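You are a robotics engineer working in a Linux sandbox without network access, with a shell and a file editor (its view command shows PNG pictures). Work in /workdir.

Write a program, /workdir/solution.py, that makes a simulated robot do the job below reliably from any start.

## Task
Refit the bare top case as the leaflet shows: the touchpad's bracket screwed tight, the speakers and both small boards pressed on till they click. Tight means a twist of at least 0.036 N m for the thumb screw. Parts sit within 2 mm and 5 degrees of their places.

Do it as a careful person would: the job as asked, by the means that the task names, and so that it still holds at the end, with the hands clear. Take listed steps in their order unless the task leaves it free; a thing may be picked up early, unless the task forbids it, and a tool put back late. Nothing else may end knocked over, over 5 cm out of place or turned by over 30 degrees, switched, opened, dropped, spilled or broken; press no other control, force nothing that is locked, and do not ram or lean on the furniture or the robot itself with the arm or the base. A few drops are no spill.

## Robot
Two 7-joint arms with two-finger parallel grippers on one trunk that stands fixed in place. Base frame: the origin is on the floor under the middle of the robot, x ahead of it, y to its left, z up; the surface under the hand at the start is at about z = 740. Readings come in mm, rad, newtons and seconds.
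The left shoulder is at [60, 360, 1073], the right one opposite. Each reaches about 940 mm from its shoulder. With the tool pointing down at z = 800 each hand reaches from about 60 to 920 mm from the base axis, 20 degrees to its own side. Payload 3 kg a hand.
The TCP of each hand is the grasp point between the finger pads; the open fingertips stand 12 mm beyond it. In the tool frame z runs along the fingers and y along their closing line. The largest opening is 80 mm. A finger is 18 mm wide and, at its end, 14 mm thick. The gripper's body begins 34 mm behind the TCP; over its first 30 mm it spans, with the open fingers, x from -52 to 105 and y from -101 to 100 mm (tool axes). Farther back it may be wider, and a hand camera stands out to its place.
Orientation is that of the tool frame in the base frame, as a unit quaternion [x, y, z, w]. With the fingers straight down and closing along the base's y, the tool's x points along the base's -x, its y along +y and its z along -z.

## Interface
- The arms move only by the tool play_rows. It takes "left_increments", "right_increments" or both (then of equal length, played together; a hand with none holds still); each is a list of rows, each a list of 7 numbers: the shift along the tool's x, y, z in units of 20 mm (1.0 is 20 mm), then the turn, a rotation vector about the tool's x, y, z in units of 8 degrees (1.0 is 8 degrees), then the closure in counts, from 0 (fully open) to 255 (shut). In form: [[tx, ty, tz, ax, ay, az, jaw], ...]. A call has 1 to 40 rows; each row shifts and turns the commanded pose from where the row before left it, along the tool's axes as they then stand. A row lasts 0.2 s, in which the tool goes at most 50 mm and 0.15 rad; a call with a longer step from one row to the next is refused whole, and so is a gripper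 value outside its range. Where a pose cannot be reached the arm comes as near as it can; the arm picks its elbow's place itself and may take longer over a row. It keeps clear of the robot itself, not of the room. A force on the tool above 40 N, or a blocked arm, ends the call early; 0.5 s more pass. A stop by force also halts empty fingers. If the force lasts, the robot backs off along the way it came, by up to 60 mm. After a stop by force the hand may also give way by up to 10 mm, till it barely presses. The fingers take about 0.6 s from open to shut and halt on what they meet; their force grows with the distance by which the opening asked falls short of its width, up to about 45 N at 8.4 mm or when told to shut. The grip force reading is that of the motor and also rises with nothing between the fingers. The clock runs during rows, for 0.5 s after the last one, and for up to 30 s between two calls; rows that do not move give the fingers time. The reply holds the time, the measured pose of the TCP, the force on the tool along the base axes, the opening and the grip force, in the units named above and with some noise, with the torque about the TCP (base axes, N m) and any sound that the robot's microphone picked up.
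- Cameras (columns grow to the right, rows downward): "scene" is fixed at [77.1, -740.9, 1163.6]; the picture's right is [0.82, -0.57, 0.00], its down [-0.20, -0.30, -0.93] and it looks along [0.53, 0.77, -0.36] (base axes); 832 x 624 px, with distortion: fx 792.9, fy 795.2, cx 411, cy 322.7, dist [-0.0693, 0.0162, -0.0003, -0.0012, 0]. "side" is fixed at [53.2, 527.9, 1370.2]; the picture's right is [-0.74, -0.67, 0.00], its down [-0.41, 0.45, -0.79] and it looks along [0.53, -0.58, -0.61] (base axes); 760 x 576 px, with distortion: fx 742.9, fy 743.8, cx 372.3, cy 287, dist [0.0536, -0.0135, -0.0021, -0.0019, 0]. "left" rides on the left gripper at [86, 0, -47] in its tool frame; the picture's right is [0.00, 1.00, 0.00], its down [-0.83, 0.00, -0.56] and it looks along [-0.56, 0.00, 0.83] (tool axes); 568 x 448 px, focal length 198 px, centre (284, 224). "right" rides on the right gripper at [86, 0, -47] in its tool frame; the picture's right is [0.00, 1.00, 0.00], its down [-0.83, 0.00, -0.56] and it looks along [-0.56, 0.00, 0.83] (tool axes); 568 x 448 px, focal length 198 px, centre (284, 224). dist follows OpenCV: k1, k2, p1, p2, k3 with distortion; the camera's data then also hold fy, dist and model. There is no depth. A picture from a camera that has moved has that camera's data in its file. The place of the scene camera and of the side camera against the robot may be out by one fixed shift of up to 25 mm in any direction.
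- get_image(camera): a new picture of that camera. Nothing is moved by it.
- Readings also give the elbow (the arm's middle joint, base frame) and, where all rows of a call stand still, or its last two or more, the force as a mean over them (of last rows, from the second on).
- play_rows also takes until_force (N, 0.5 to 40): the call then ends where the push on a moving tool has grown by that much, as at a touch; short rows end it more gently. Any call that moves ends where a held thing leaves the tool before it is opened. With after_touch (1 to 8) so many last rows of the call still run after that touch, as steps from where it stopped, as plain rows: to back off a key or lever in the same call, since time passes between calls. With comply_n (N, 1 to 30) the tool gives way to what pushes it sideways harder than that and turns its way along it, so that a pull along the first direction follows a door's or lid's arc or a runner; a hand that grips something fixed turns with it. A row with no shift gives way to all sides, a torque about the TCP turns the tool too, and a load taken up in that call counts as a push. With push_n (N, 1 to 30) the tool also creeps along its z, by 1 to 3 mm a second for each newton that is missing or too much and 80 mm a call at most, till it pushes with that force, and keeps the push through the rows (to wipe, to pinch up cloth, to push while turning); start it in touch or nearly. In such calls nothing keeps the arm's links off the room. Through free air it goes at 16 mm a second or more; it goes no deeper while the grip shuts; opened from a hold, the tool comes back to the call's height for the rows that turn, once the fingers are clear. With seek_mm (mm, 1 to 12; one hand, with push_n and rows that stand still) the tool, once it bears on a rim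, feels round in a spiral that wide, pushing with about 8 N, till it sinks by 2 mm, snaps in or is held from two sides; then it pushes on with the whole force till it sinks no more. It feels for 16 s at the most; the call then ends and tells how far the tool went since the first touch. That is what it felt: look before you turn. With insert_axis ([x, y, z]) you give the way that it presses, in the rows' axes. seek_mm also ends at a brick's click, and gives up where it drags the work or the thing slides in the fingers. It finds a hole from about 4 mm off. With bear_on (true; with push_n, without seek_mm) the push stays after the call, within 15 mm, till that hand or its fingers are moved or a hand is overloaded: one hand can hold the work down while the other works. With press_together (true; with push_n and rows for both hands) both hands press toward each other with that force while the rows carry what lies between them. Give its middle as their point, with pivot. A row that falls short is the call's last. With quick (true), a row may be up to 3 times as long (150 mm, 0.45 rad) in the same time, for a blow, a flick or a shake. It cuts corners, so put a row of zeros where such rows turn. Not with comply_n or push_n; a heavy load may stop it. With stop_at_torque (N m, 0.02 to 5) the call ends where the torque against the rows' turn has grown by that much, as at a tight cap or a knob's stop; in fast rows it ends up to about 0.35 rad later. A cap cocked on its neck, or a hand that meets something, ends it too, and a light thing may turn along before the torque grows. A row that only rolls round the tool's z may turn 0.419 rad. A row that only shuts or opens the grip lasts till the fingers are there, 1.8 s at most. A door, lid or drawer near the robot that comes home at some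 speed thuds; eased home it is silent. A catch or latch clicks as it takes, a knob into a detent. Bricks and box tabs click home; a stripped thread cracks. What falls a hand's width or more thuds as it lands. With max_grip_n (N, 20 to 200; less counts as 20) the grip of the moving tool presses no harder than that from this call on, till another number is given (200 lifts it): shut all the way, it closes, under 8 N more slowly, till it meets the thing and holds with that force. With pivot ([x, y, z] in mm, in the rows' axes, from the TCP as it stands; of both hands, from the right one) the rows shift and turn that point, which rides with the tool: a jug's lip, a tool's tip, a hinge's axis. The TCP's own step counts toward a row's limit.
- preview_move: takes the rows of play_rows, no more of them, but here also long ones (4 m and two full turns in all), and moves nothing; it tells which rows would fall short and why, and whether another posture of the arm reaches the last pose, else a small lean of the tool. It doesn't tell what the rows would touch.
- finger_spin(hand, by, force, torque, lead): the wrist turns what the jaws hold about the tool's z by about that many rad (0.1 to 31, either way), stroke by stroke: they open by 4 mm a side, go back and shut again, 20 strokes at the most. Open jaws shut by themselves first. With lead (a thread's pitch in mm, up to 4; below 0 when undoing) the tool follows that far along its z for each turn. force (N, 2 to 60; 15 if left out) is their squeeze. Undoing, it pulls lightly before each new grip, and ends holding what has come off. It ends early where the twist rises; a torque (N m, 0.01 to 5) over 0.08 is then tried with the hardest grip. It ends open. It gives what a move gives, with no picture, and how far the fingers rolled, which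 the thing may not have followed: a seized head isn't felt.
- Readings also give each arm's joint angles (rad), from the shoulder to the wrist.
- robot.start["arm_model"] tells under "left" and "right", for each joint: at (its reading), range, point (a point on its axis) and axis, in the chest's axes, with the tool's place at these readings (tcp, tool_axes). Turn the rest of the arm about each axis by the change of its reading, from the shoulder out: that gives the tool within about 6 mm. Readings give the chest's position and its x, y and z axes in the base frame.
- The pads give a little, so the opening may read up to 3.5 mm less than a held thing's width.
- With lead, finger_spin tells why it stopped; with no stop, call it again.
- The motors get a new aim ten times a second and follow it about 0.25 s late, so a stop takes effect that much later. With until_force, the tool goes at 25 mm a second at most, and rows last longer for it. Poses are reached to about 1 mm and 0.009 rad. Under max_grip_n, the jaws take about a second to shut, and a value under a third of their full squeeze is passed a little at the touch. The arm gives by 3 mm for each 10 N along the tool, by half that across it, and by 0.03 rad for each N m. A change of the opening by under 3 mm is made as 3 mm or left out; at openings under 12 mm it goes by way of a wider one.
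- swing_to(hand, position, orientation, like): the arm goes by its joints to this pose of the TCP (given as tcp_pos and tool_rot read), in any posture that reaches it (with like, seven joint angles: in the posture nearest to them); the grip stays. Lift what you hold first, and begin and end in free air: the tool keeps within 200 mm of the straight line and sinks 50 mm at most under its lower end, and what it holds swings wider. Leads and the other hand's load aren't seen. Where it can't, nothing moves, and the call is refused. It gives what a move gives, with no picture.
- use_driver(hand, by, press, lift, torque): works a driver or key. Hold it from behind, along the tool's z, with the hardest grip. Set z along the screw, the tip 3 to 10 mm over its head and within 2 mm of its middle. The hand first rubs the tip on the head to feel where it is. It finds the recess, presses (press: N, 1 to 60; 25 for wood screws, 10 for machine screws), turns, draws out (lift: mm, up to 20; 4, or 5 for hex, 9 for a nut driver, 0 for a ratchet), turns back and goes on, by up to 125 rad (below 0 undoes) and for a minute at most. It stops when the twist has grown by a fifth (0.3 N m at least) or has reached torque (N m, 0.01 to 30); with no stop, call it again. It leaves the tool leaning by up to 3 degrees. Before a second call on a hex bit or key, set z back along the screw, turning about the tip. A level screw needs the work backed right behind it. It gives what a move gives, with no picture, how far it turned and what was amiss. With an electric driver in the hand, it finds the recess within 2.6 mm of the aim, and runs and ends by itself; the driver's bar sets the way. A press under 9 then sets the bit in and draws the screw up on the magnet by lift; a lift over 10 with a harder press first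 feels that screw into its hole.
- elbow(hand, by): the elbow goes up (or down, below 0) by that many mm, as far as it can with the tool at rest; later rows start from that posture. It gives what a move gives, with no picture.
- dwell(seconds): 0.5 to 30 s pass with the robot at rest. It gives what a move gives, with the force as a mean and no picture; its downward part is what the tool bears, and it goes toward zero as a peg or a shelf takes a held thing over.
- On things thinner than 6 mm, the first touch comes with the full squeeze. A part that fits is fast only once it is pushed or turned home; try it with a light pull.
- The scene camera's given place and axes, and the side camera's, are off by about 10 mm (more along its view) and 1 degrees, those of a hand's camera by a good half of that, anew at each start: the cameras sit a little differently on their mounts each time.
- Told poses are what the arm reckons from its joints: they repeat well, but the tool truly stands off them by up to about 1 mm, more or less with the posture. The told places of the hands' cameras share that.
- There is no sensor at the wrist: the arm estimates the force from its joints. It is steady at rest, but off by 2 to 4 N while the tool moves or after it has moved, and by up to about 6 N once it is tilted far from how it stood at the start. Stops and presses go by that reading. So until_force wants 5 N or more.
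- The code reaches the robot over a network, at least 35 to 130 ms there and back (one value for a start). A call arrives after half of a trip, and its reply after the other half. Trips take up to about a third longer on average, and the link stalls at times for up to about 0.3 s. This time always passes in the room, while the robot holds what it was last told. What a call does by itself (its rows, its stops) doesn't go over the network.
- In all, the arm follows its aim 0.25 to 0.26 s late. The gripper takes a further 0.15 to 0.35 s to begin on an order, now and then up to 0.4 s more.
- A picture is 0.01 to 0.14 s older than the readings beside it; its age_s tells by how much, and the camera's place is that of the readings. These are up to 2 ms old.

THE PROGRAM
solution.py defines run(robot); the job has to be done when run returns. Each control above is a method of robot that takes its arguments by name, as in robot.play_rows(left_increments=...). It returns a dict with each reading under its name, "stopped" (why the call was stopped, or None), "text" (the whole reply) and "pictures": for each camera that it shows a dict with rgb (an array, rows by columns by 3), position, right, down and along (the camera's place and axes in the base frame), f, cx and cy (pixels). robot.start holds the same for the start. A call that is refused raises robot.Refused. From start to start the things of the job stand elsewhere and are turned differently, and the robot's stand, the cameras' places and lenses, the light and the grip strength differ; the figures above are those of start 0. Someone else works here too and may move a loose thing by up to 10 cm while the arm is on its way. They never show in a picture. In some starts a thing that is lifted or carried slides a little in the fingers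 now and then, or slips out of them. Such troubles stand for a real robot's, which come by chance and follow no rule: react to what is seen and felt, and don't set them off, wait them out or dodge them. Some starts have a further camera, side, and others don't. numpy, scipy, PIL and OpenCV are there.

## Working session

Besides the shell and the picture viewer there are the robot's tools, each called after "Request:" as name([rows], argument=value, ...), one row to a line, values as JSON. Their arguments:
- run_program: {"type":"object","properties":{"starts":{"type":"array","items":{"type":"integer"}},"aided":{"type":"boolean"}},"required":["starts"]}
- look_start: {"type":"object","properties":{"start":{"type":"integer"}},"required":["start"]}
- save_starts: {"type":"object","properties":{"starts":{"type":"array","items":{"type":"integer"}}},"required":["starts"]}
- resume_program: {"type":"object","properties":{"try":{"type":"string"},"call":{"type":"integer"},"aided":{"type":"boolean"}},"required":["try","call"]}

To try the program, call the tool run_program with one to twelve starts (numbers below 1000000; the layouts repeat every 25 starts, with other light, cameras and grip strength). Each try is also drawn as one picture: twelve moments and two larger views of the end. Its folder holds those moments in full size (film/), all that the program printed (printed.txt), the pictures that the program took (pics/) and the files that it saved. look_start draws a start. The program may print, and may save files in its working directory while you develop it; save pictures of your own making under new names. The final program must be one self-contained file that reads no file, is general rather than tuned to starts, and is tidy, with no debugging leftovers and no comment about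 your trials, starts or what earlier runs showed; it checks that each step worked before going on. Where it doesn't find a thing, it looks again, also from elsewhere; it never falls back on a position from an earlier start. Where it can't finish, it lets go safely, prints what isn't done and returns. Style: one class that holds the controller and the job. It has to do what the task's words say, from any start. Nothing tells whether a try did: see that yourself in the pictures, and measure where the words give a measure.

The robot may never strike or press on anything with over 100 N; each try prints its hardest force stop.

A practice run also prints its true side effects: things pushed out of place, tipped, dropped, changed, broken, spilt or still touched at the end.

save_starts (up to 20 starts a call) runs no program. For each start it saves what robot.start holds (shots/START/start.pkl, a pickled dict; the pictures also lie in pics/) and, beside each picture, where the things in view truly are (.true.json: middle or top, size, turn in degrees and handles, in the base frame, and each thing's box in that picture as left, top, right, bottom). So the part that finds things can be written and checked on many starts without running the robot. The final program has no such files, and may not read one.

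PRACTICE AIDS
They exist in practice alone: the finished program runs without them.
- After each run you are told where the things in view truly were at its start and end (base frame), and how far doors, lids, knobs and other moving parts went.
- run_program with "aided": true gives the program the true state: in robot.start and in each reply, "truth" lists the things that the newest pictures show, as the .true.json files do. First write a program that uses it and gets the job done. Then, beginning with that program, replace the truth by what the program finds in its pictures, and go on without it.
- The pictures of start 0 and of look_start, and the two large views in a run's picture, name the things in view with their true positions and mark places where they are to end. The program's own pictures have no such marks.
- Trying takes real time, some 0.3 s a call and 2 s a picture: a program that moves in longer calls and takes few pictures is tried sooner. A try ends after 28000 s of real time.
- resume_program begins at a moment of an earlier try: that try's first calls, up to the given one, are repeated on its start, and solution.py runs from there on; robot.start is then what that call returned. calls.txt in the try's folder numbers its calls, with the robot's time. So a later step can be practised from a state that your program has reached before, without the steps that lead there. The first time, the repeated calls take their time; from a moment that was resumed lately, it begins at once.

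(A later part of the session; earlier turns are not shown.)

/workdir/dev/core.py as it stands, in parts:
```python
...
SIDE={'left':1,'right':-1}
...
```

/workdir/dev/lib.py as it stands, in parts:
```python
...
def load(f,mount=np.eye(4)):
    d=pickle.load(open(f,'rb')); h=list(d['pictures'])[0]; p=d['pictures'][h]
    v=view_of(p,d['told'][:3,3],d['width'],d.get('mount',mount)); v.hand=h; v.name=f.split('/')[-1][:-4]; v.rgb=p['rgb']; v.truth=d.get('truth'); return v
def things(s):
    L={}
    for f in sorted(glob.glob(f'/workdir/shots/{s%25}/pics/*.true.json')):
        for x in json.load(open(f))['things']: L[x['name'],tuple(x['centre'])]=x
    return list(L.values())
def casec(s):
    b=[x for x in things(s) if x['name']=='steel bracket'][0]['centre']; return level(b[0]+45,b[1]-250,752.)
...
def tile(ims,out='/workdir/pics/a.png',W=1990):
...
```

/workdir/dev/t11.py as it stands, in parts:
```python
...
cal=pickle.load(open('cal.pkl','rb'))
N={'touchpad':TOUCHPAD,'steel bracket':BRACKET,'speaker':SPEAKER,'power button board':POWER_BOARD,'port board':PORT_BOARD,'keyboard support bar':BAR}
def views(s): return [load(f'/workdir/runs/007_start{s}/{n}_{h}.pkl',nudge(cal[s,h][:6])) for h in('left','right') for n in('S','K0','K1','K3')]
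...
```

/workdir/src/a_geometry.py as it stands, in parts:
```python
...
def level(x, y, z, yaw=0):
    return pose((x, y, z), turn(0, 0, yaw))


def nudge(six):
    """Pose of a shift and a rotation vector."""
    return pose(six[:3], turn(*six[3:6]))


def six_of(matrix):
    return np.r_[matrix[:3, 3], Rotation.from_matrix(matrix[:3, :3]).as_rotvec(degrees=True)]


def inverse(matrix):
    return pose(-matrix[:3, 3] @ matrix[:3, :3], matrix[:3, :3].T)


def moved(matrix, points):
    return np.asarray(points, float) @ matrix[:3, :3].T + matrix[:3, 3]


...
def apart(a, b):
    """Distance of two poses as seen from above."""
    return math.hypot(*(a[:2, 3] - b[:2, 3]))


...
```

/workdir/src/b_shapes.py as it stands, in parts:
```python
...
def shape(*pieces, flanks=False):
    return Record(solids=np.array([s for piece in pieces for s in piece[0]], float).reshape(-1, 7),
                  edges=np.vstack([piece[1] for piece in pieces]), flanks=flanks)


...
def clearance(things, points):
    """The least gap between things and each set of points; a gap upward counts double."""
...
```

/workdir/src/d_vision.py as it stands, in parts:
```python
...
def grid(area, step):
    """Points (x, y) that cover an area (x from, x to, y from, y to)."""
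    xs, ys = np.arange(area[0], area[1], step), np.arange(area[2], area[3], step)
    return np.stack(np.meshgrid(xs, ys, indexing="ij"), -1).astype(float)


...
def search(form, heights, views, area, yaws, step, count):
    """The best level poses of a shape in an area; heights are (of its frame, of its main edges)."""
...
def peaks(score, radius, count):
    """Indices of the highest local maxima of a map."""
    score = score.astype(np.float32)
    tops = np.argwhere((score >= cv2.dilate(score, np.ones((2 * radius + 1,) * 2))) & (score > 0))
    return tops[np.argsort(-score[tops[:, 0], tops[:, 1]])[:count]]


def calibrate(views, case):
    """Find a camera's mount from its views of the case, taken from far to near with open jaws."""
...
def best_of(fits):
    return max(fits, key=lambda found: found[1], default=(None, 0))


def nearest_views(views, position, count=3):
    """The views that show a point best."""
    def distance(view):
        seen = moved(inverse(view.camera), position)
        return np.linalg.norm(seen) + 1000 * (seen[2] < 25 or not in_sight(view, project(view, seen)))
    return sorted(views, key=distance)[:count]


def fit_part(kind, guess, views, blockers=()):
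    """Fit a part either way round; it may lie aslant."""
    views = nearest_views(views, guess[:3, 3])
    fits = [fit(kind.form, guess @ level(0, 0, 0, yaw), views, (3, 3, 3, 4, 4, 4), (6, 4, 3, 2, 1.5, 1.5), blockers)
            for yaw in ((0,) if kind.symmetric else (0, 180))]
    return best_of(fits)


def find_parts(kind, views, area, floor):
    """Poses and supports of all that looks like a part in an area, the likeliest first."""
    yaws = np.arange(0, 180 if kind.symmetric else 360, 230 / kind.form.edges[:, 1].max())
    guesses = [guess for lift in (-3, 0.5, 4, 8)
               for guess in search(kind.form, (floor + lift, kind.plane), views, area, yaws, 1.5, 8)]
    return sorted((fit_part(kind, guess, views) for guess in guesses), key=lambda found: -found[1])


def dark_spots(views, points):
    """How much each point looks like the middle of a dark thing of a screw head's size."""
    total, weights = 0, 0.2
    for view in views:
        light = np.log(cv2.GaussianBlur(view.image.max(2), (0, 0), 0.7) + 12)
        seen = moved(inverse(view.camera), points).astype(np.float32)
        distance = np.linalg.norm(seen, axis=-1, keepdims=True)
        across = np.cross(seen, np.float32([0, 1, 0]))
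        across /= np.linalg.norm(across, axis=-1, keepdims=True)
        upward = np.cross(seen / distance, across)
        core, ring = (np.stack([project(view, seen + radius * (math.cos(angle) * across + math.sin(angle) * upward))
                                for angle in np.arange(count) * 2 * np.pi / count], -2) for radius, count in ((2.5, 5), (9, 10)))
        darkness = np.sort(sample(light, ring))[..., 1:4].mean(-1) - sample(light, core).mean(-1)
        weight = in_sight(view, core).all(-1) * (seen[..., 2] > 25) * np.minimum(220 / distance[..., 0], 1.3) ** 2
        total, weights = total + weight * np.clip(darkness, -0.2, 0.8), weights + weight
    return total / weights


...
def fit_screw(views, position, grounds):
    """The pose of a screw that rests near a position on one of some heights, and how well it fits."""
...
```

View /workdir/pics/a.png

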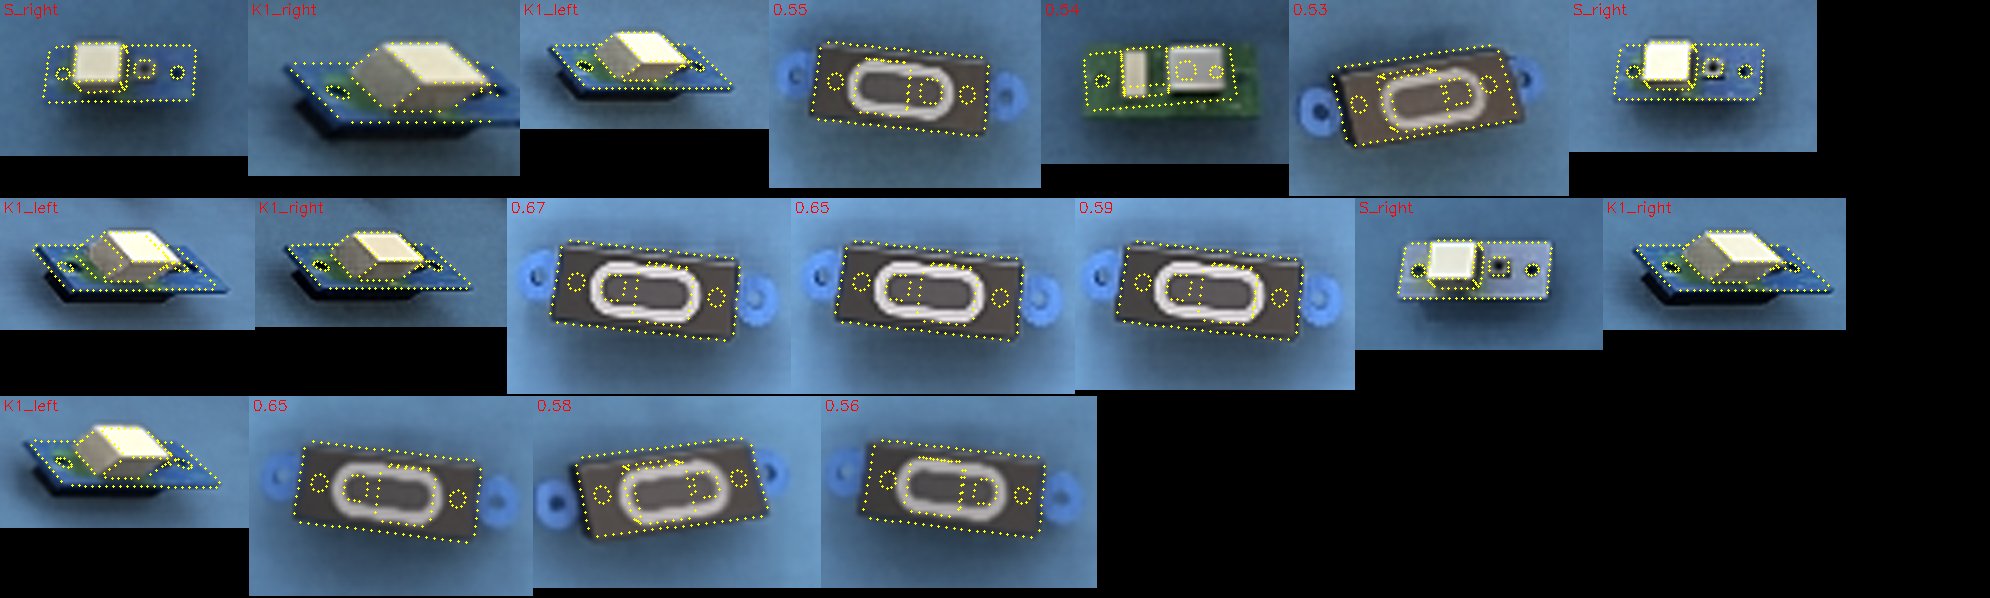

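```bash
cd /workdir && python - <<'E'
s=open('src/d_vision.py').read()
old=s[s.index("def find_parts"):s.index("def dark_spots")]
new='''def find_part(kind, views, area, floor, others):
    """The pose and support of what looks most like a part in an area and is none of some other things."""
    yaws = np.arange(0, 180 if kind.symmetric else 360, 230 / kind.form.edges[:, 1].max())
    fits = []
    for lift in (-3, 0.5, 4, 8):
        guesses = search(kind.form, (floor + lift, kind.plane), views, area, yaws, 1.5, 40)
        guesses = [guess for guess in guesses if all(apart(guess, other.pose) > 16 for other in others if other.form is not SCREW)]
        fits += [fit_part(kind, guess, views) for guess in guesses[:8]]
    return best_of(fits)


'''
s=s.replace(old,new)
open('src/d_vision.py','w').write(s)
E
cd dev && cat > t13.py <<'E'
from t11 import *
for s in map(int,sys.argv[1:]):
  for h in SIDE:
    vs=[load(f'/workdir/runs/007_start{s}/{n}_{h}.pkl') for n in('S','K0','K1','K3')]
    C=casec(s); t0=time.time()
    v=vs[0]; G=C@nudge([7,-8,0,0,0,1])
    m,c,sup=calibrate(vs,G)
    print(s,h,six_of(m)-cal[s,h][:6],six_of(inverse(C)@c),round(sup,2),round(time.time()-t0,1))
E
(python t13.py 1 4 8 10 & python t13.py 11 15 18 21; wait)
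python - <<'E'
from lib import *
for s in range(25):
    C=casec(s); print(s,C[:2,3],[(int(t['centre'][0]-C[0,3]),int(t['centre'][1]-C[1,3]),int(t['foot_top_z'][0]-752),t['tilt']) for t in things(s) if t['name']=='thumb screw'],[(int(t['centre'][0]-C[0,3]),int(t['centre'][1]-C[1,3]),t['yaw'],t['tilt']) for t in things(s) if t['name']=='touchpad'])
E
```

```text
11 left [ 0.02  0.04 -0.01  0.03 -0.   -0.01] [0.67 0.78 0.07 0.05 0.03 0.08] 0.86 0.3
11 right [ 0.06  0.02 -0.03  0.02 -0.02  0.01] [ 0.04  0.19 -0.1  -0.02  0.01 -0.15] 0.9 0.3
15 left [-0.03  0.02 -0.02  0.02  0.02 -0.02] [0.3  0.38 0.28 0.02 0.05 0.04] 0.89 0.3
15 right [ 0.01  0.04  0.02  0.02 -0.02 -0.  ] [ 0.05 -0.14 -0.13 -0.02  0.07  0.01] 0.87 0.3
18 left [-0.04 -0.03 -0.03 -0.01  0.   -0.02] [-0.22 -0.56  0.05  0.02  0.06 -0.09] 0.87 0.3
18 right [ 0.02  0.05 -0.02  0.03  0.   -0.  ] [-0.33  0.77 -0.44  0.01  0.03 -0.  ] 0.89 0.3
21 left [-0.07  0.09 -0.01  0.05  0.03 -0.02] [0.03 0.36 0.   0.03 0.07 0.14] 0.84 0.3
21 right [ 0.01 -0.   -0.03  0.01 -0.01  0.01] [-0.02  0.63  0.41  0.01  0.06  0.07] 0.82 0.3
1 left [-0.    0.04  0.01  0.02  0.01  0.01] [-0.12  0.14 -0.21  0.03  0.02 -0.01] 0.85 0.3
1 right [ 0.06  0.02 -0.03  0.01 -0.01  0.01] [ 0.18  0.06  0.29 -0.01  0.02  0.11] 0.79 0.3
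4 left [-0.1   0.03 -0.08  0.03  0.02 -0.05] [-0.17 -1.03 -0.68  0.07  0.06 -0.21] 0.8 0.3
4 right [ 0.05  0.05  0.04  0.01 -0.02 -0.01] [-0.06 -0.03 -0.62 -0.02  0.05  0.05] 0.89 0.3
8 left [-0.05  0.02  0.1   0.04  0.04 -0.01] [ 0.24  0.33 -0.55  0.04  0.04  0.11] 0.87 0.3
8 right [-0.02  0.01 -0.06 -0.01  0.01 -0.  ] [ 0.97 -1.07  0.45  0.01  0.03 -0.09] 0.82 0.3
10 left [-0.02 -0.04 -0.04 -0.01  0.   -0.02] [-0.19 -0.61  0.05 -0.01  0.04 -0.05] 0.87 0.3
10 right [-0.04  0.03  0.01  0.01  0.01 -0.03] [ 0.11  0.31  0.31  0.01 -0.01  0.03] 0.85 0.3
0 [575. -30.] [(-58, -28, -4, 0), (-141, -320, -4, 0), (-40, 14, -4, 0), (-20, -37, 0, 0)] [(32, 208, 90.0, 20)]
1 [675. -30.] [(-65, 33, -5, 90), (-64, -32, -4, 0), (-19, -159, -4, 0), (81, -366, -4, 0)] [(44, -18, 51.0, 0)]
2 [725.  20.] [(-195, -17, -4, 0), (-141, -121, -4, 0), (-39, -180, -4, 0), (56, -361, -4, 0)] [(74, -22, -92.0, 4)]
3 [625.  20.] [(121, -328, -4, 0), (89, -351, -4, 0), (-168, -112, -4, 0), (28, -346, -4, 0)] [(75, 174, 36.0, 7)]
4 [775. -30.] [(40, -254, -4, 0), (-190, -46, -4, 0), (99, -398, -13, 90), (40, -302, -4, 0)] [(36, 291, -72.0, 7)]
5 [675. -30.] [(-15, 52, 0, 0), (-147, -13, -4, 0), (-158, -60, -4, 0), (-24, -13, 0, 0)] [(59, 305, -83.0, 3)]
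6 [675.  70.] [(-70, -108, 0, 0), (-225, -159, -12, 0), (103, -367, -4, 0), (27, -288, -4, 0)] [(72, 241, -168.0, 9)]
7 [625. 120.] [(-156, -109, -4, 0), (-203, -268, -4, 0), (-70, -115, 0, 0), (113, -293, -4, 0)] [(75, 218, -52.0, 9)]
8 [625.  20.] [(-5, 113, 1, 0), (-115, 27, -4, 180), (-193, -304, -4, 0), (-60, -401, -14, 90)] [(90, 185, 64.0, 5)]
9 [675.  70.] [(-39, -71, 0, 0), (-137, -348, -4, 0), (120, -319, -4, 0), (144, -284, -12, 0)] [(54, 159, -143.0, 8)]
10 [675.  70.] [(146, -237, -13, 90), (-217, -229, -13, 90), (163, -310, -13, 90), (-152, -277, -4, 0)] [(20, -75, 62.0, 4)]
11 [675. -80.] [(105, -248, -4, 0), (-48, -185, -4, 0), (3, -114, 1, 180), (-29, -399, -12, 0)] [(124, 18, 100.0, 6)]
12 [675. -30.] [(-82, -113, 0, 0), (111, -181, -4, 0), (7, 7, 1, 0), (-49, -365, -4, 0)] [(113, 185, 107.0, 2)]
13 [625. -30.] [(-152, -97, -4, 0), (26, -386, -4, 0), (-145, -65, -4, 0), (-165, -314, -4, 0)] [(115, 219, -64.0, 0)]
14 [675. 120.] [(-11, -121, 0, 0), (-58, -340, -4, 0), (-7, -69, 1, 0), (149, -220, -12, 0)] [(72, 280, -31.0, 11)]
15 [725. 120.] [(-101, -381, -4, 0), (-102, -1, -5, 90), (-75, -341, -4, 0), (-172, -172, -4, 0)] [(42, 121, -86.0, 0)]
16 [775.  70.] [(145, -293, -12, 0), (-175, -131, -4, 0), (86, -174, -4, 0), (-132, -63, -4, 0)] [(59, 305, -143.0, 3)]
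17 [625. 120.] [(32, -397, -12, 0), (119, -384, -4, 0), (-60, -113, 0, 0), (-151, -303, -4, 0)] [(119, 22, -4.0, 11)]
18 [625.  20.] [(-132, -28, -4, 0), (-45, -388, -4, 0), (142, -264, -17, 45), (-76, -115, -2, 90)] [(63, 286, -1.0, 0)]
19 [775. 120.] [(-141, -66, -4, 0), (-115, -52, -4, 0), (38, -377, -4, 0), (105, -245, -4, 0)] [(61, 293, -167.0, 6)]
20 [725.  70.] [(-179, -240, -4, 0), (-160, -15, -4, 0), (24, -236, -4, 0), (77, -159, -4, 0)] [(68, 184, -17.0, 6)]
21 [625. -30.] [(-232, -155, -12, 180), (-200, -294, -4, 0), (57, -198, -4, 0), (10, -350, -4, 0)] [(66, 7, -138.0, 2)]
22 [725.  20.] [(-144, -148, -4, 0), (-146, -35, -4, 0), (-177, -343, -4, 0), (-33, -167, -4, 180)] [(101, 18, -140.0, 11)]
23 [625. -30.] [(-60, -96, 0, 0), (-171, -191, -4, 0), (10, -387, -4, 0), (-21, -78, 0, 0)] [(118, 196, 97.0, 2)]
24 [575. -80.] [(-38, -31, -4, 0), (-38, -163, -4, 0), (-90, -50, 0, 0), (-171, -282, -4, 0)] [(75, -11, 123.0, 3)]
```

```bash
cd /workdir/dev && cat > t14.py <<'E'
from t11 import *
def ground_heights(C,points):
    local=moved(inverse(C),np.dstack([points,0*points[...,0]]))
    h=np.full(points.shape[:2],-99.)
    for x,y,a,b,_,top,_ in GROUND.solids: h=np.where((abs(local[...,0]-x)<a)&(abs(local[...,1]-y)<b),np.maximum(h,top),h)
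    return h+C[2,3]
ims=[]
for s in map(int,sys.argv[1:]):
    vs=views(s); C=casec(s); area=(C[0,3]-260,C[0,3]+200,C[1,3]-440,C[1,3]+440); t0=time.time()
    pts=grid(area,1.5); P=np.dstack([pts,ground_heights(C,pts)+6])
    sc=dark_spots(vs,P); t1=time.time()-t0
    th=[Record(form=N[t['name']].form,pose=level(*t['centre'][:2],t['foot_top_z'][0],t['yaw']+90)) for t in things(s) if t['name'] in N]+[Record(form=FIXTURES,pose=C)]
    S=np.array([t['centre'] for t in things(s) if t['name']=='thumb screw']); o=[]
    for i,j in peaks(sc,5,60):
        p=P[i,j]; d=np.linalg.norm(S[:,:2]-p[:2],axis=1).min(); g=clearance(th,(p-(0,0,5))[None,None])[0]
        if g<2.5 and d>8: continue
        if len(o)<12:
            F,q=fit_screw(nearest_views(vs,p),p,[p[2]-6])
            o.append(f"{'*' if d<8 else ''}{sc[i,j]:.2f}/{q:.2f}({p[0]-C[0,3]:.0f},{p[1]-C[1,3]:.0f})")
    print(s,round(t1,1),round(time.time()-t0,1),' '.join(o))
    im=np.clip(sc*400,0,255).astype(np.uint8)[::-1,::-1]; ims.append(cv2.cvtColor(im,cv2.COLOR_GRAY2BGR))
tile(ims,'/workdir/pics/a%s.png'%sys.argv[1])
E
(python t14.py 1 4 8 10 & python t14.py 11 15 18 21; wait)
```

```text
1 1.2 3.9 *0.78/0.61(-66,34) *0.78/0.87(-65,-32) *0.74/0.96(-20,-160) *0.64/1.01(80,-365) 0.50/0.56(-242,154) 0.44/0.41(-98,-124) 0.43/0.41(-98,122) 0.42/0.44(36,20) 0.40/0.56(-240,-246) 0.37/0.40(54,208) 0.35/0.42(-34,36) 0.34/0.32(-34,-35)
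4 1.2 3.9 *0.76/1.01(-188,-46) *0.67/0.63(38,-254) *0.62/0.79(38,-302) 0.53/0.43(-98,-124) 0.51/0.67(-138,-440) 0.49/0.43(34,220) 0.49/0.43(-98,122) 0.49/0.33(54,206) 0.42/0.55(85,-383) 0.37/0.38(-34,34) 0.35/0.35(-34,-35) 0.35/0.39(-242,164)
8 1.1 3.5 *0.75/0.71(-113,26) *0.68/0.86(-5,112) *0.65/0.95(-191,-305) *0.62/0.85(-60,-404) 0.43/0.41(-96,-124) 0.42/0.43(-96,122) 0.41/0.61(-136,-440) 0.38/0.49(-242,163) 0.38/0.34(55,208) 0.35/0.55(-254,92) 0.33/0.29(-60,187) 0.28/0.32(-32,-35)
10 1.1 3.3 0.73/0.48(-6,-118) *0.69/0.80(-216,-227) *0.68/0.90(157,-306) *0.67/1.09(-150,-276) *0.64/0.88(144,-236) 0.50/0.37(55,208) 0.48/0.47(-98,-124) 0.47/0.49(-6,-60) 0.47/0.62(-242,154) 0.45/0.63(-136,-440) 0.38/0.55(-258,97) 0.38/0.57(-251,-23)
11 1.2 3.9 *0.76/0.90(-48,-182) *0.72/0.81(103,-246) *0.65/0.83(-29,-398) *0.63/0.71(-2,-110) 0.49/0.38(98,-12) 0.47/0.67(-136,-440) 0.44/0.45(-98,-122) 0.38/0.37(55,208) 0.35/0.34(-34,36) 0.33/0.46(-34,-35) 0.29/0.47(-238,-266) 0.28/0.42(-6,120)
15 1.2 3.8 *0.74/1.06(-173,-168) *0.69/0.92(-76,-341) *0.65/1.01(-101,-380) *0.65/0.70(-106,-2) 0.58/0.39(13,121) 0.50/0.62(-138,-440) 0.44/0.42(-98,122) 0.44/0.36(54,208) 0.44/0.56(-250,-28) 0.42/0.53(-96,-124) 0.41/0.53(13,150) 0.36/0.49(73,112)
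18 1.1 3.6 *0.78/0.71(-78,-112) *0.77/0.84(-132,-28) *0.68/0.91(-47,-386) *0.66/0.68(144,-266) 0.48/0.32(54,208) 0.47/0.61(-240,142) 0.47/0.41(-98,-124) 0.45/0.35(-136,-438) 0.33/0.32(-35,37) 0.33/0.53(-14,-438) 0.32/0.48(-34,-35) 0.32/0.49(-24,-438)
21 1.1 3.4 *0.63/1.00(8,-348) *0.62/0.73(58,-198) 0.61/0.63(-134,-440) *0.56/0.92(-200,-294) 0.56/0.31(36,22) *0.48/0.60(-233,-155) 0.47/0.47(-98,-124) 0.46/0.34(36,-34) 0.40/0.40(55,210) 0.38/0.49(-77,-440) 0.38/0.48(-120,-440) 0.38/0.48(-107,-440)
```

```bash
cd /workdir && cat dev/t10.py dev/t9.py | cut -c1-260; grep -n "press\|down" runs/012_start13/log.txt | cut -c1-330; python - <<'E'
import pickle
for s in (0,5,17):
    st=pickle.load(open(f'shots/{s}/start.pkl','rb'))
    print(st.keys() if s==0 else '', st['chest position'], [st['arm_model'][h]['point'][0] for h in('left','right')], st['left_tcp_pos'], st['right_tcp_pos'], st['left_tool_rot'],st['right_tool_rot'])
E
grep -h "spin" runs/0*/log.txt | cut -c1-420 | head -8
```

```text
from dims import *
cal=pickle.load(open('cal.pkl','rb')); ims=[]; s=11; C=casec(s)
for n,area in (('S_left',(-220,160,100,420)),('S_right',(-220,160,-420,-100))):
    v=load(f'/workdir/runs/007_start{s}/{n}.pkl'); setm(v,nudge(cal[s,v.hand][:6])); v.camera=inverse(C)@v.camera
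    im,_=plan_view(v,grid(area,.4),4); im=im[::-1,::-1,::-1].clip(0,255).astype(np.uint8).copy()
    for x in range(-200,160,20): cv2.line(im,(0,int((area[1]-x)*2.5)),(800,int((area[1]-x)*2.5)),(0,255,255) if x%100==0 else (90,160,160),1); cv2.putText(im,str(x),(0,int((area[1]-x)*2.5)),0,.4,(0,0,255))
    for y in range(area[2],area[3],20): cv2.line(im,(int((area[3]-y)*2.5),0),(int((area[3]-y)*2.5),950),(0,255,255) if y%100==0 else (90,160,160),1); cv2.putText(im,str(y),(int((area[3]-y)*2.5),945),0,.4,(0,0,255))
    ims.append(im)
ims.append(cv2.imread('/workdir/runs/008_start13/spk3.png')[::-1,::-1][80:,:380])
tile(ims)
from dims import *
cal=pickle.load(open('cal.pkl','rb')); ims=[]
pins=[(-50,54.5),(-50,-54.5),(-31,122),(-31,88),(-31,-84),(-31,-126),(-68,131.8),(-68,78.2),(-68,-78.2),(-68,-131.8),(46,78),(46,-78)]
PIN=shape(([(0,0,1.3,1.3,3,7,1)],np.zeros((0,9))),flanks=True)
res={p:[] for p in pins}
for s in (1,4,8,10,11,15,18,21):
    vs=[]
    for h in('left','right'):
        for n in('K1','K2','K3','K4'):
            v=load(f'/workdir/runs/007_start{s}/{n}_{h}.pkl'); setm(v,nudge(cal[s,h][:6]))
            C,sup=fit(CASE,casec(s)@nudge(cal[s,h][6:]),[v],(.3,.3,.3,.05,.05,.1),(2,1.5,1.5)); v.camera=inverse(C)@v.camera; vs.append(v)
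    for p in pins:
        w=[v for v in vs if np.linalg.norm(v.camera[:2,3]-p)>50 and np.linalg.norm(v.camera[:3,3]-(*p,0))<190]
        T,sup=fit(PIN,level(*p,0),w,(1,1,.01,.01,.01,.01),(1.2,1,1)); res[p].append([*T[:2,3],sup])
    if s in(15,):
        for v in (vs[3],vs[7]):
            g=grid((-100,60,-150,150),.2); im,_=plan_view(v,g,0); im=im[::-1,::-1,::-1].clip(0,255).astype(np.uint8).copy()
            for p in pins: cv2.circle(im,(int((150-p[1])*5),int((60-p[0])*5)),2,(0,0,255),-1)
            ims.append(im[:, :750] if v.hand=='left' else im[:,750:])
for p in pins: print(p,np.median(res[p],0),np.std(res[p],0))
tile(ims,W=1500)
19:down       l 128.1 [556.8  75.  774.5] yaw -90.0 e [-0.2  0.   9.2] [ 0.1  0.2 -0. ] F [0.6, 0.7, -1.7] T [0.04, 0.01, 0.24] w 15.9 29.7 left joints allow a turn about the tool's z of: [3.316, -3.84] | stopped in row 4 (left hand): the force on the tool changed by as much as was asked; the commanded pose now lies on the row's
20:press10    l 130.8 [556.6  75.3 767.9] yaw -89.8 e [-0.2  0.3 -6.6] [ 0.  -0.2  0.2] F [-2.79, 5.75, 8.13] T [-0.01, 0.2, 0.26] w 15.9 30.0 left joints allow a turn about the tool's z of: [3.316, -3.84] | heard: snap
21:press18    l 133.4 [556.7  75.3 767.9] yaw -89.8 e [-0.1  0.3 -6.6] [ 0.  -0.2  0.2] F [-6.31, 8.41, 17.61] T [0.0, 0.26, 0.27] w 15.9 29.9 left joints allow a turn about the tool's z of: [3.316, -3.84]
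22:press28    l 136.0 [556.7  75.3 767.9] yaw -89.8 e [-0.1  0.3 -6.6] [ 0.  -0.2  0.2] F [-9.91, 10.68, 27.65] T [0.02, 0.32, 0.27] w 15.9 29.8 left joints allow a turn about the tool's z of: [3.316, -3.84]
37:down       l 158.9 [ 557.1 -135.2  771.1] yaw -90.0 e [0.1 0.  5.1] [ 0.  -0.2 -0. ] F [0.5, 2.0, -2.4] T [-0.13, 0.01, 0.15] w 15.9 29.6 left joints allow a turn about the tool's z of: [3.316, -3.316] | stopped in row 5 (left hand): the force on the tool changed by as much as was asked; the commanded pose now lies on the row
38:press10    l 161.6 [ 557.2 -135.6  770.8] yaw -89.8 e [ 0.1 -0.4 -0.3] [-0.1 -0.1  0.2] F [-2.46, 4.95, 9.34] T [-0.11, 0.14, 0.19] w 15.9 30.5 left joints allow a turn about the tool's z of: [3.316, -3.316]
39:press18    l 164.2 [ 556.9 -135.8  770.5] yaw -90.0 e [-0.2 -0.6 -0.6] [-0.1 -0.1 -0. ] F [-5.24, 7.56, 17.27] T [-0.05, 0.17, 0.18] w 15.9 29.7 left joints allow a turn about the tool's z of: [3.316, -3.316]
40:press28    l 166.8 [ 556.6 -136.1  769. ] yaw -90.0 e [-0.5 -0.9 -2.1] [-0.2 -0.2 -0. ] F [-8.84, 12.34, 26.74] T [-0.02, 0.25, 0.21] w 15.9 29.8 left joints allow a turn about the tool's z of: [3.316, -3.142] | heard: snap
dict_keys(['stopped', 'text', 't', 'left_tcp_pos', 'left_tool_rot', 'left_ft_force', 'left_ft_torque', 'left_grip_width', 'left_gripper_force', 'left_joint angles', 'left_elbow', 'right_tcp_pos', 'right_tool_rot', 'right_ft_force', 'right_ft_torque', 'right_grip_width', 'right_gripper_force', 'right_joint angles', 'right_elbow', 'chest position', 'chest axes', 'pictures', 'arm_model']) [-0.1, -0.1, 1073.0] [[60.0, 360.0, 0.0], [60.0, -360.0, 0.0]] [518.8, 106.1, 1060.4] [560.0, -375.1, 988.6] [-0.001, 1.0, 0.0, 0.0] [0.0, 1.0, 0.0, 0.0]
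 [0.0, 0.0, 1073.1] [[60.0, 360.0, 0.0], [60.0, -360.0, 0.0]] [505.2, 223.6, 1066.5] [571.7, -339.1, 1034.7] [-0.001, 1.0, 0.0, 0.0] [-0.002, 1.0, 0.0, 0.0]
 [0.1, -0.0, 1073.1] [[60.0, 360.0, 0.0], [60.0, -360.0, 0.0]] [581.1, 171.0, 1014.9] [554.9, -228.3, 1043.2] [-0.001, 1.0, 0.0, 0.0] [-0.001, 1.0, 0.0, 0.0]
spin       r 71.4 [556.9 -84.5 776. ] yaw -57.5 e [0.3 0.2 0.2] [  0.   -0.1 -57. ] F [0.27, -1.45, -0.12] T [0.12, 0.05, 0.13] w 15.7 0.1 fingers rolled: 0.995 | strokes: 1
spin       r 93.9 [556.9 -85.6 776.3] yaw -50.1 e [ 0.3 -0.9  0.5] [ -0.2   0.  -49.6] F [1.07, -0.52, -0.81] T [0.04, 0.09, -0.04] w 15.7 0.0 fingers rolled: 3.002 | strokes: 3
spin       r 159.6 [556.7 -85.1 775. ] yaw 72.2 e [ 0.1 -0.4 -0.8] [ 0.1 -0.  72.6] F [0.85, -0.82, -0.2] T [0.22, 0.2, 0.11] w 15.7 0.1 fingers rolled: 9.39 | strokes: 8
spin       r 222.9 [556.9 -84.7 773.1] yaw 10.4 e [ 0.3  0.  -2.7] [ 0.7  0.1 10.9] F [-0.32, 0.99, -0.89] T [0.03, 0.09, -0.02] w 16.5 0.0 fingers rolled: 7.365 | strokes: 9
spin       r 286.2 [556.6 -85.  773.5] yaw 71.7 e [ 0.  -0.3 -2.3] [ 0.4 -0.6 72.2] F [-0.76, 0.34, -0.73] T [-0.01, -0.01, -0.06] w 15.7 0.0 fingers rolled: 10.437 | strokes: 9
spin0.04   r 89.7 [556.7 -84.3 775.5] yaw -32.8 e [ 0.3 -0.1  0.1] [ -0.1   0.1 -57.8] F [1.51, 0.51, 0.67] T [0.01, 0.1, 0.02] w 15.7 0.0 fingers rolled: 0.995 | strokes: 1
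spin0.05   r 99.8 [556.6 -84.3 775.5] yaw -32.0 e [-0.1  0.   0. ] [ -0.   -0.4 -57. ] F [2.4, -1.46, -0.97] T [0.25, 0.29, -0.01] w 15.7 0.1 fingers rolled: 0.995 | strokes: 1
spin0.07   r 109.9 [556.8 -84.4 775.5] yaw -32.4 e [ 0.2 -0.2  0. ] [  0.    0.4 -57.4] F [0.08, -0.58, -0.34] T [0.24, 0.11, -0.08] w 15.7 0.0 fingers rolled: 0.995 | strokes: 1
```

```bash
cd /workdir && grep -h "spin0.05\|spin0.07" runs/011*/log.txt | cut -c1-520 | head -12; grep -h "left the tool" runs/*/log.txt | cut -c1-600 | head -3; grep -n "search(CASE" dev/t*.py | cut -c1-400; python - <<'E'
import pickle
st=pickle.load(open('shots/0/start.pkl','rb')); print(st['text'][:1500]); print({k:(v if k!='rgb' else v.shape) for k,v in st['pictures']['left'].items()})
E
```

```text
spin0.05   r 157.3 [556.9 -85.  771. ] yaw -28.5 e [ 0.  -0.5  0.2] [  0.2   0.2 -71.5] F [1.51, -1.36, -2.14] T [0.22, 0.28, -0.06] w 15.7 0.0 fingers rolled: 1.065 | strokes: 3 | stopped: the twist at the wrist rose to the torque asked for
spin0.05   r 173.2 [557.3 -84.8 771. ] yaw 32.5 e [ 0.4 -0.3  0.2] [  0.   -0.1 -10.5] F [0.78, -1.3, -2.14] T [0.25, 0.18, -0.03] w 15.7 0.0 fingers rolled: 0.035 | strokes: 2 | stopped: the twist at the wrist rose to the torque asked for
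spin0.07   r 187.4 [556.6 -85.  771.5] yaw 26.7 e [-0.3 -0.5  0.7] [ -0.1  -0.  -16.3] F [0.25, 0.02, -1.68] T [0.13, 0.12, 0.03] w 15.7 0.0 fingers rolled: 0.035 | strokes: 2 | stopped: the twist at the wrist rose to the torque asked for
stroke     r 88.0 [556.  -83.5 776.3] yaw 155.5 e [-0.5  1.3  0.5] [  0.4   0.  156. ] F [2.3, 0.7, 0.4] T [0.02, 0.2, 0.03] w 0.0 23.4 right joints allow a turn about the tool's z of: [4.887, -2.094] | stopped in row 20 (right hand): the held thing left the tool; the commanded pose is now the measured one
x          r 83.4 [558.9 -83.6 779.2] yaw 44.7 e [0.  0.9 0.9] [ 0.1 -0.3 -0.3] F [0.5, -0.9, -0.8] T [0.2, 0.12, 0.0] w 0.0 21.1 right joints allow a turn about the tool's z of: [2.967, -4.014] | stopped in row 14 (right hand): the held thing left the tool; the commanded pose is now the measured one
dev/t1.py:6:        t=time.time(); c=search(CASE,(752,0.5),[v],(350,950,-400,400),range(0,360,4),4,3)
t: 0.0
left_tcp_pos: [518.8, 106.1, 1060.4]
left_tool_rot: [-0.001, 1.0, 0.0, 0.0]
left_ft_force: [0.0, 0.0, 0.0]
left_ft_torque: [0.0, 0.0, 0.0]
left_grip_width: 79.9
left_gripper_force: 0.0
left_joint angles: [0.421, -0.058, 0.084, 2.164, 0.005, 1.035, 0.503]
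left_elbow: [115.9, 328.2, 1393.0]
right_tcp_pos: [560.0, -375.1, 988.6]
right_tool_rot: [0.0, 1.0, 0.0, 0.0]
right_ft_force: [0.0, 0.0, 0.0]
right_ft_torque: [0.0, 0.0, 0.0]
right_grip_width: 79.9
right_gripper_force: 0.1
right_joint angles: [-0.035, -0.033, 0.003, 2.339, 0.0, 0.838, -0.031]
right_elbow: [131.9, -362.0, 1392.2]
chest position: [-0.1, -0.1, 1073.0]
chest axes: [[1.0, 0.0004, 0.0], [-0.0004, 1.0, 0.0], [0.0, 0.0, 1.0]]
{'position': array([ 431.7,  105.4, 1108.3]), 'right': array([-0.0031,  1.    ,  0.0015]), 'down': array([0.828 , 0.0017, 0.5606]), 'along': array([ 0.5606,  0.003 , -0.828 ]), 'f': 198.5, 'cx': 284.0, 'cy': 224.0, 'age_s': 0.026, 'rgb': (448, 568, 3)}
```

```bash
cd /workdir && cat dev/t1.py | cut -c1-400; cat dev/lib_old.py | sed -n 30,75p | cut -c1-240; ls runs
```

```text
from lib import *
ims=[]
for s in range(27):
    vs=[load(f'/workdir/shots/{s}/start.pkl',h) for h in('left','right')]; C=casec(s); out=[]
    for v in vs:
        t=time.time(); c=search(CASE,(752,0.5),[v],(350,950,-400,400),range(0,360,4),4,3)
        fs=[fit(CASE,g,[v],(20,20,10,1.5,1.5,5),(6,4,3,2,1.5)) for g in c]; k=int(np.argmax([f[1] for f in fs]))
        out.append(f"{k} {six_of(inverse(C)@fs[k][0]).round(0)} {[round(float(f[1]),2) for f in fs]} {time.time()-t:.1f}s")
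    print(s,' | '.join(out))
v=load('/workdir/runs/008_start13/s0.pkl'); v2=load('/workdir/runs/007_start8/K1_left.pkl')
tile([cv2.resize(np.where(x.free[...,None],x.rgb,x.rgb//2+np.uint8([100,0,0]))[::-1,::-1,::-1],None,fx=1.7,fy=1.7) for x in(v,v2)])
def casec(s):
    b=[x for x in things(s) if x['name']=='steel bracket'][0]['centre']; return level(b[0]+45,b[1]-250,752.)
def overlay(v,form,T,s=4,m=12,blockers=(),txt=''):
    P,u,n=visible(v,form,inverse(v.camera)@T,blockers)
    if len(u)<3: return np.zeros((0,0,3),np.uint8)
    a=np.clip(u.min(0)-m,0,[567,447]).astype(int); b=np.clip(u.max(0)+m,0,[567,447]).astype(int)
    if s<0: s=max(1,min(8,int(-s/max(b-a))))
    im=cv2.resize(v.rgb[a[1]:b[1],a[0]:b[0],::-1],None,fx=s,fy=s,interpolation=cv2.INTER_CUBIC)
    for q in u-a: cv2.circle(im,(int(round((q[0]+.5)*s-.5)),int(round((q[1]+.5)*s-.5))),1,(0,255,255),-1)
    im=im[::-1,::-1].copy(); cv2.putText(im,txt or v.name,(3,14),0,0.5,(0,0,255),1); return im
def tile(ims,out='/workdir/pics/a.png',W=1990):
    rows=[];cur=[];w=0
    for i in ims:
        if i.size==0: continue
        i=i[:,:W]
        if w+i.shape[1]>W: rows.append(cur);cur=[];w=0
        cur.append(i);w+=i.shape[1]
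    rows.append(cur); R=[]
    for r in rows:
        H=max(i.shape[0] for i in r); x=np.hstack([cv2.copyMakeBorder(i,0,H-i.shape[0],0,0,0) for i in r]); R.append(cv2.copyMakeBorder(x,0,2,0,W-x.shape[1],0))
    cv2.imwrite(out,np.vstack(R))
from scipy.optimize import least_squares
def around(T,r): return (T[0,3]-r,T[0,3]+r,T[1,3]-r,T[1,3]+r)
def calibrate(views,case):
    seen=[]; x=np.zeros(12); spread=np.array([8,8,8,1,1,1,20,20,1.5,.05,.05,2])
    def to_cameras(x): return [inverse(v.told@nudge(x[:6]))@case@nudge(x[6:]) for v in views]
    def misfit(x): return np.concatenate([six_of(inverse(s)@T)*(1,1,1,2,2,2)*sup**2 for (s,sup),T in zip(seen,to_cameras(x))]+[x/spread])
    for v in views:
        setm(v,nudge(x[:6])); C=case@nudge(x[6:])
        gs=[g for dz in ((0,) if seen else(-8,0,8)) for g in search(CASE,(C[2,3]+dz,0.5),[v],around(C,30),heading(C)+np.arange(-2,3),2,1)]
        T,sup=max((fit(CASE,g,[v],(5,5,5,1,1,1),(5,4,3,2,1.5)) for g in gs+[C]),key=lambda f:f[1])
        seen.append((inverse(v.camera)@T,sup))
        x=least_squares(misfit,x,loss='soft_l1').x
    for v in views: setm(v,nudge(x[:6]))
    x,sup=adjust([(CASE,v) for v in views],to_cameras,x,spread,(3,2))
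    bare=[Record(**{**vars(v),'free':np.ones_like(v.free)}) for v in views if v.width>79]
    x,sup=adjust([(CASE,v) for v in views]+[(pads(v.width),v) for v in bare],lambda x:to_cameras(x)+[inverse(NOM@nudge(x[:6]))]*len(bare),x,spread,(4,3,2,1.5,1.5))
    for v in views: setm(v,nudge(x[:6]))
    return x,sup,[round(float(s[1]),2) for s in seen]

def pads(width):
    E=[]
    for s in(-1,1):
        a,b,c=s*width/2,s*(width/2+9),s*(width/2+14)
        E+=[line((9.1,a,9.7),(9.1,c,9.7),step=.5),line((9.1,b,-5),(9.1,b,9.7),step=.7),line((9.1,c,-3),(9.1,c,9.7),step=.7),line((-9.4,a,-5),(-9.4,b,-5),step=.5)]
    return shape(mark(*E))
002_start1
004_start25
005_start25
006_start25
007_start1
007_start10
007_start11
007_start15
007_start18
007_start21
007_start4
007_start8
008_start13
009_start13
010_start13
011_start13
012_start10
012_start13
012_start8
013_start13
```

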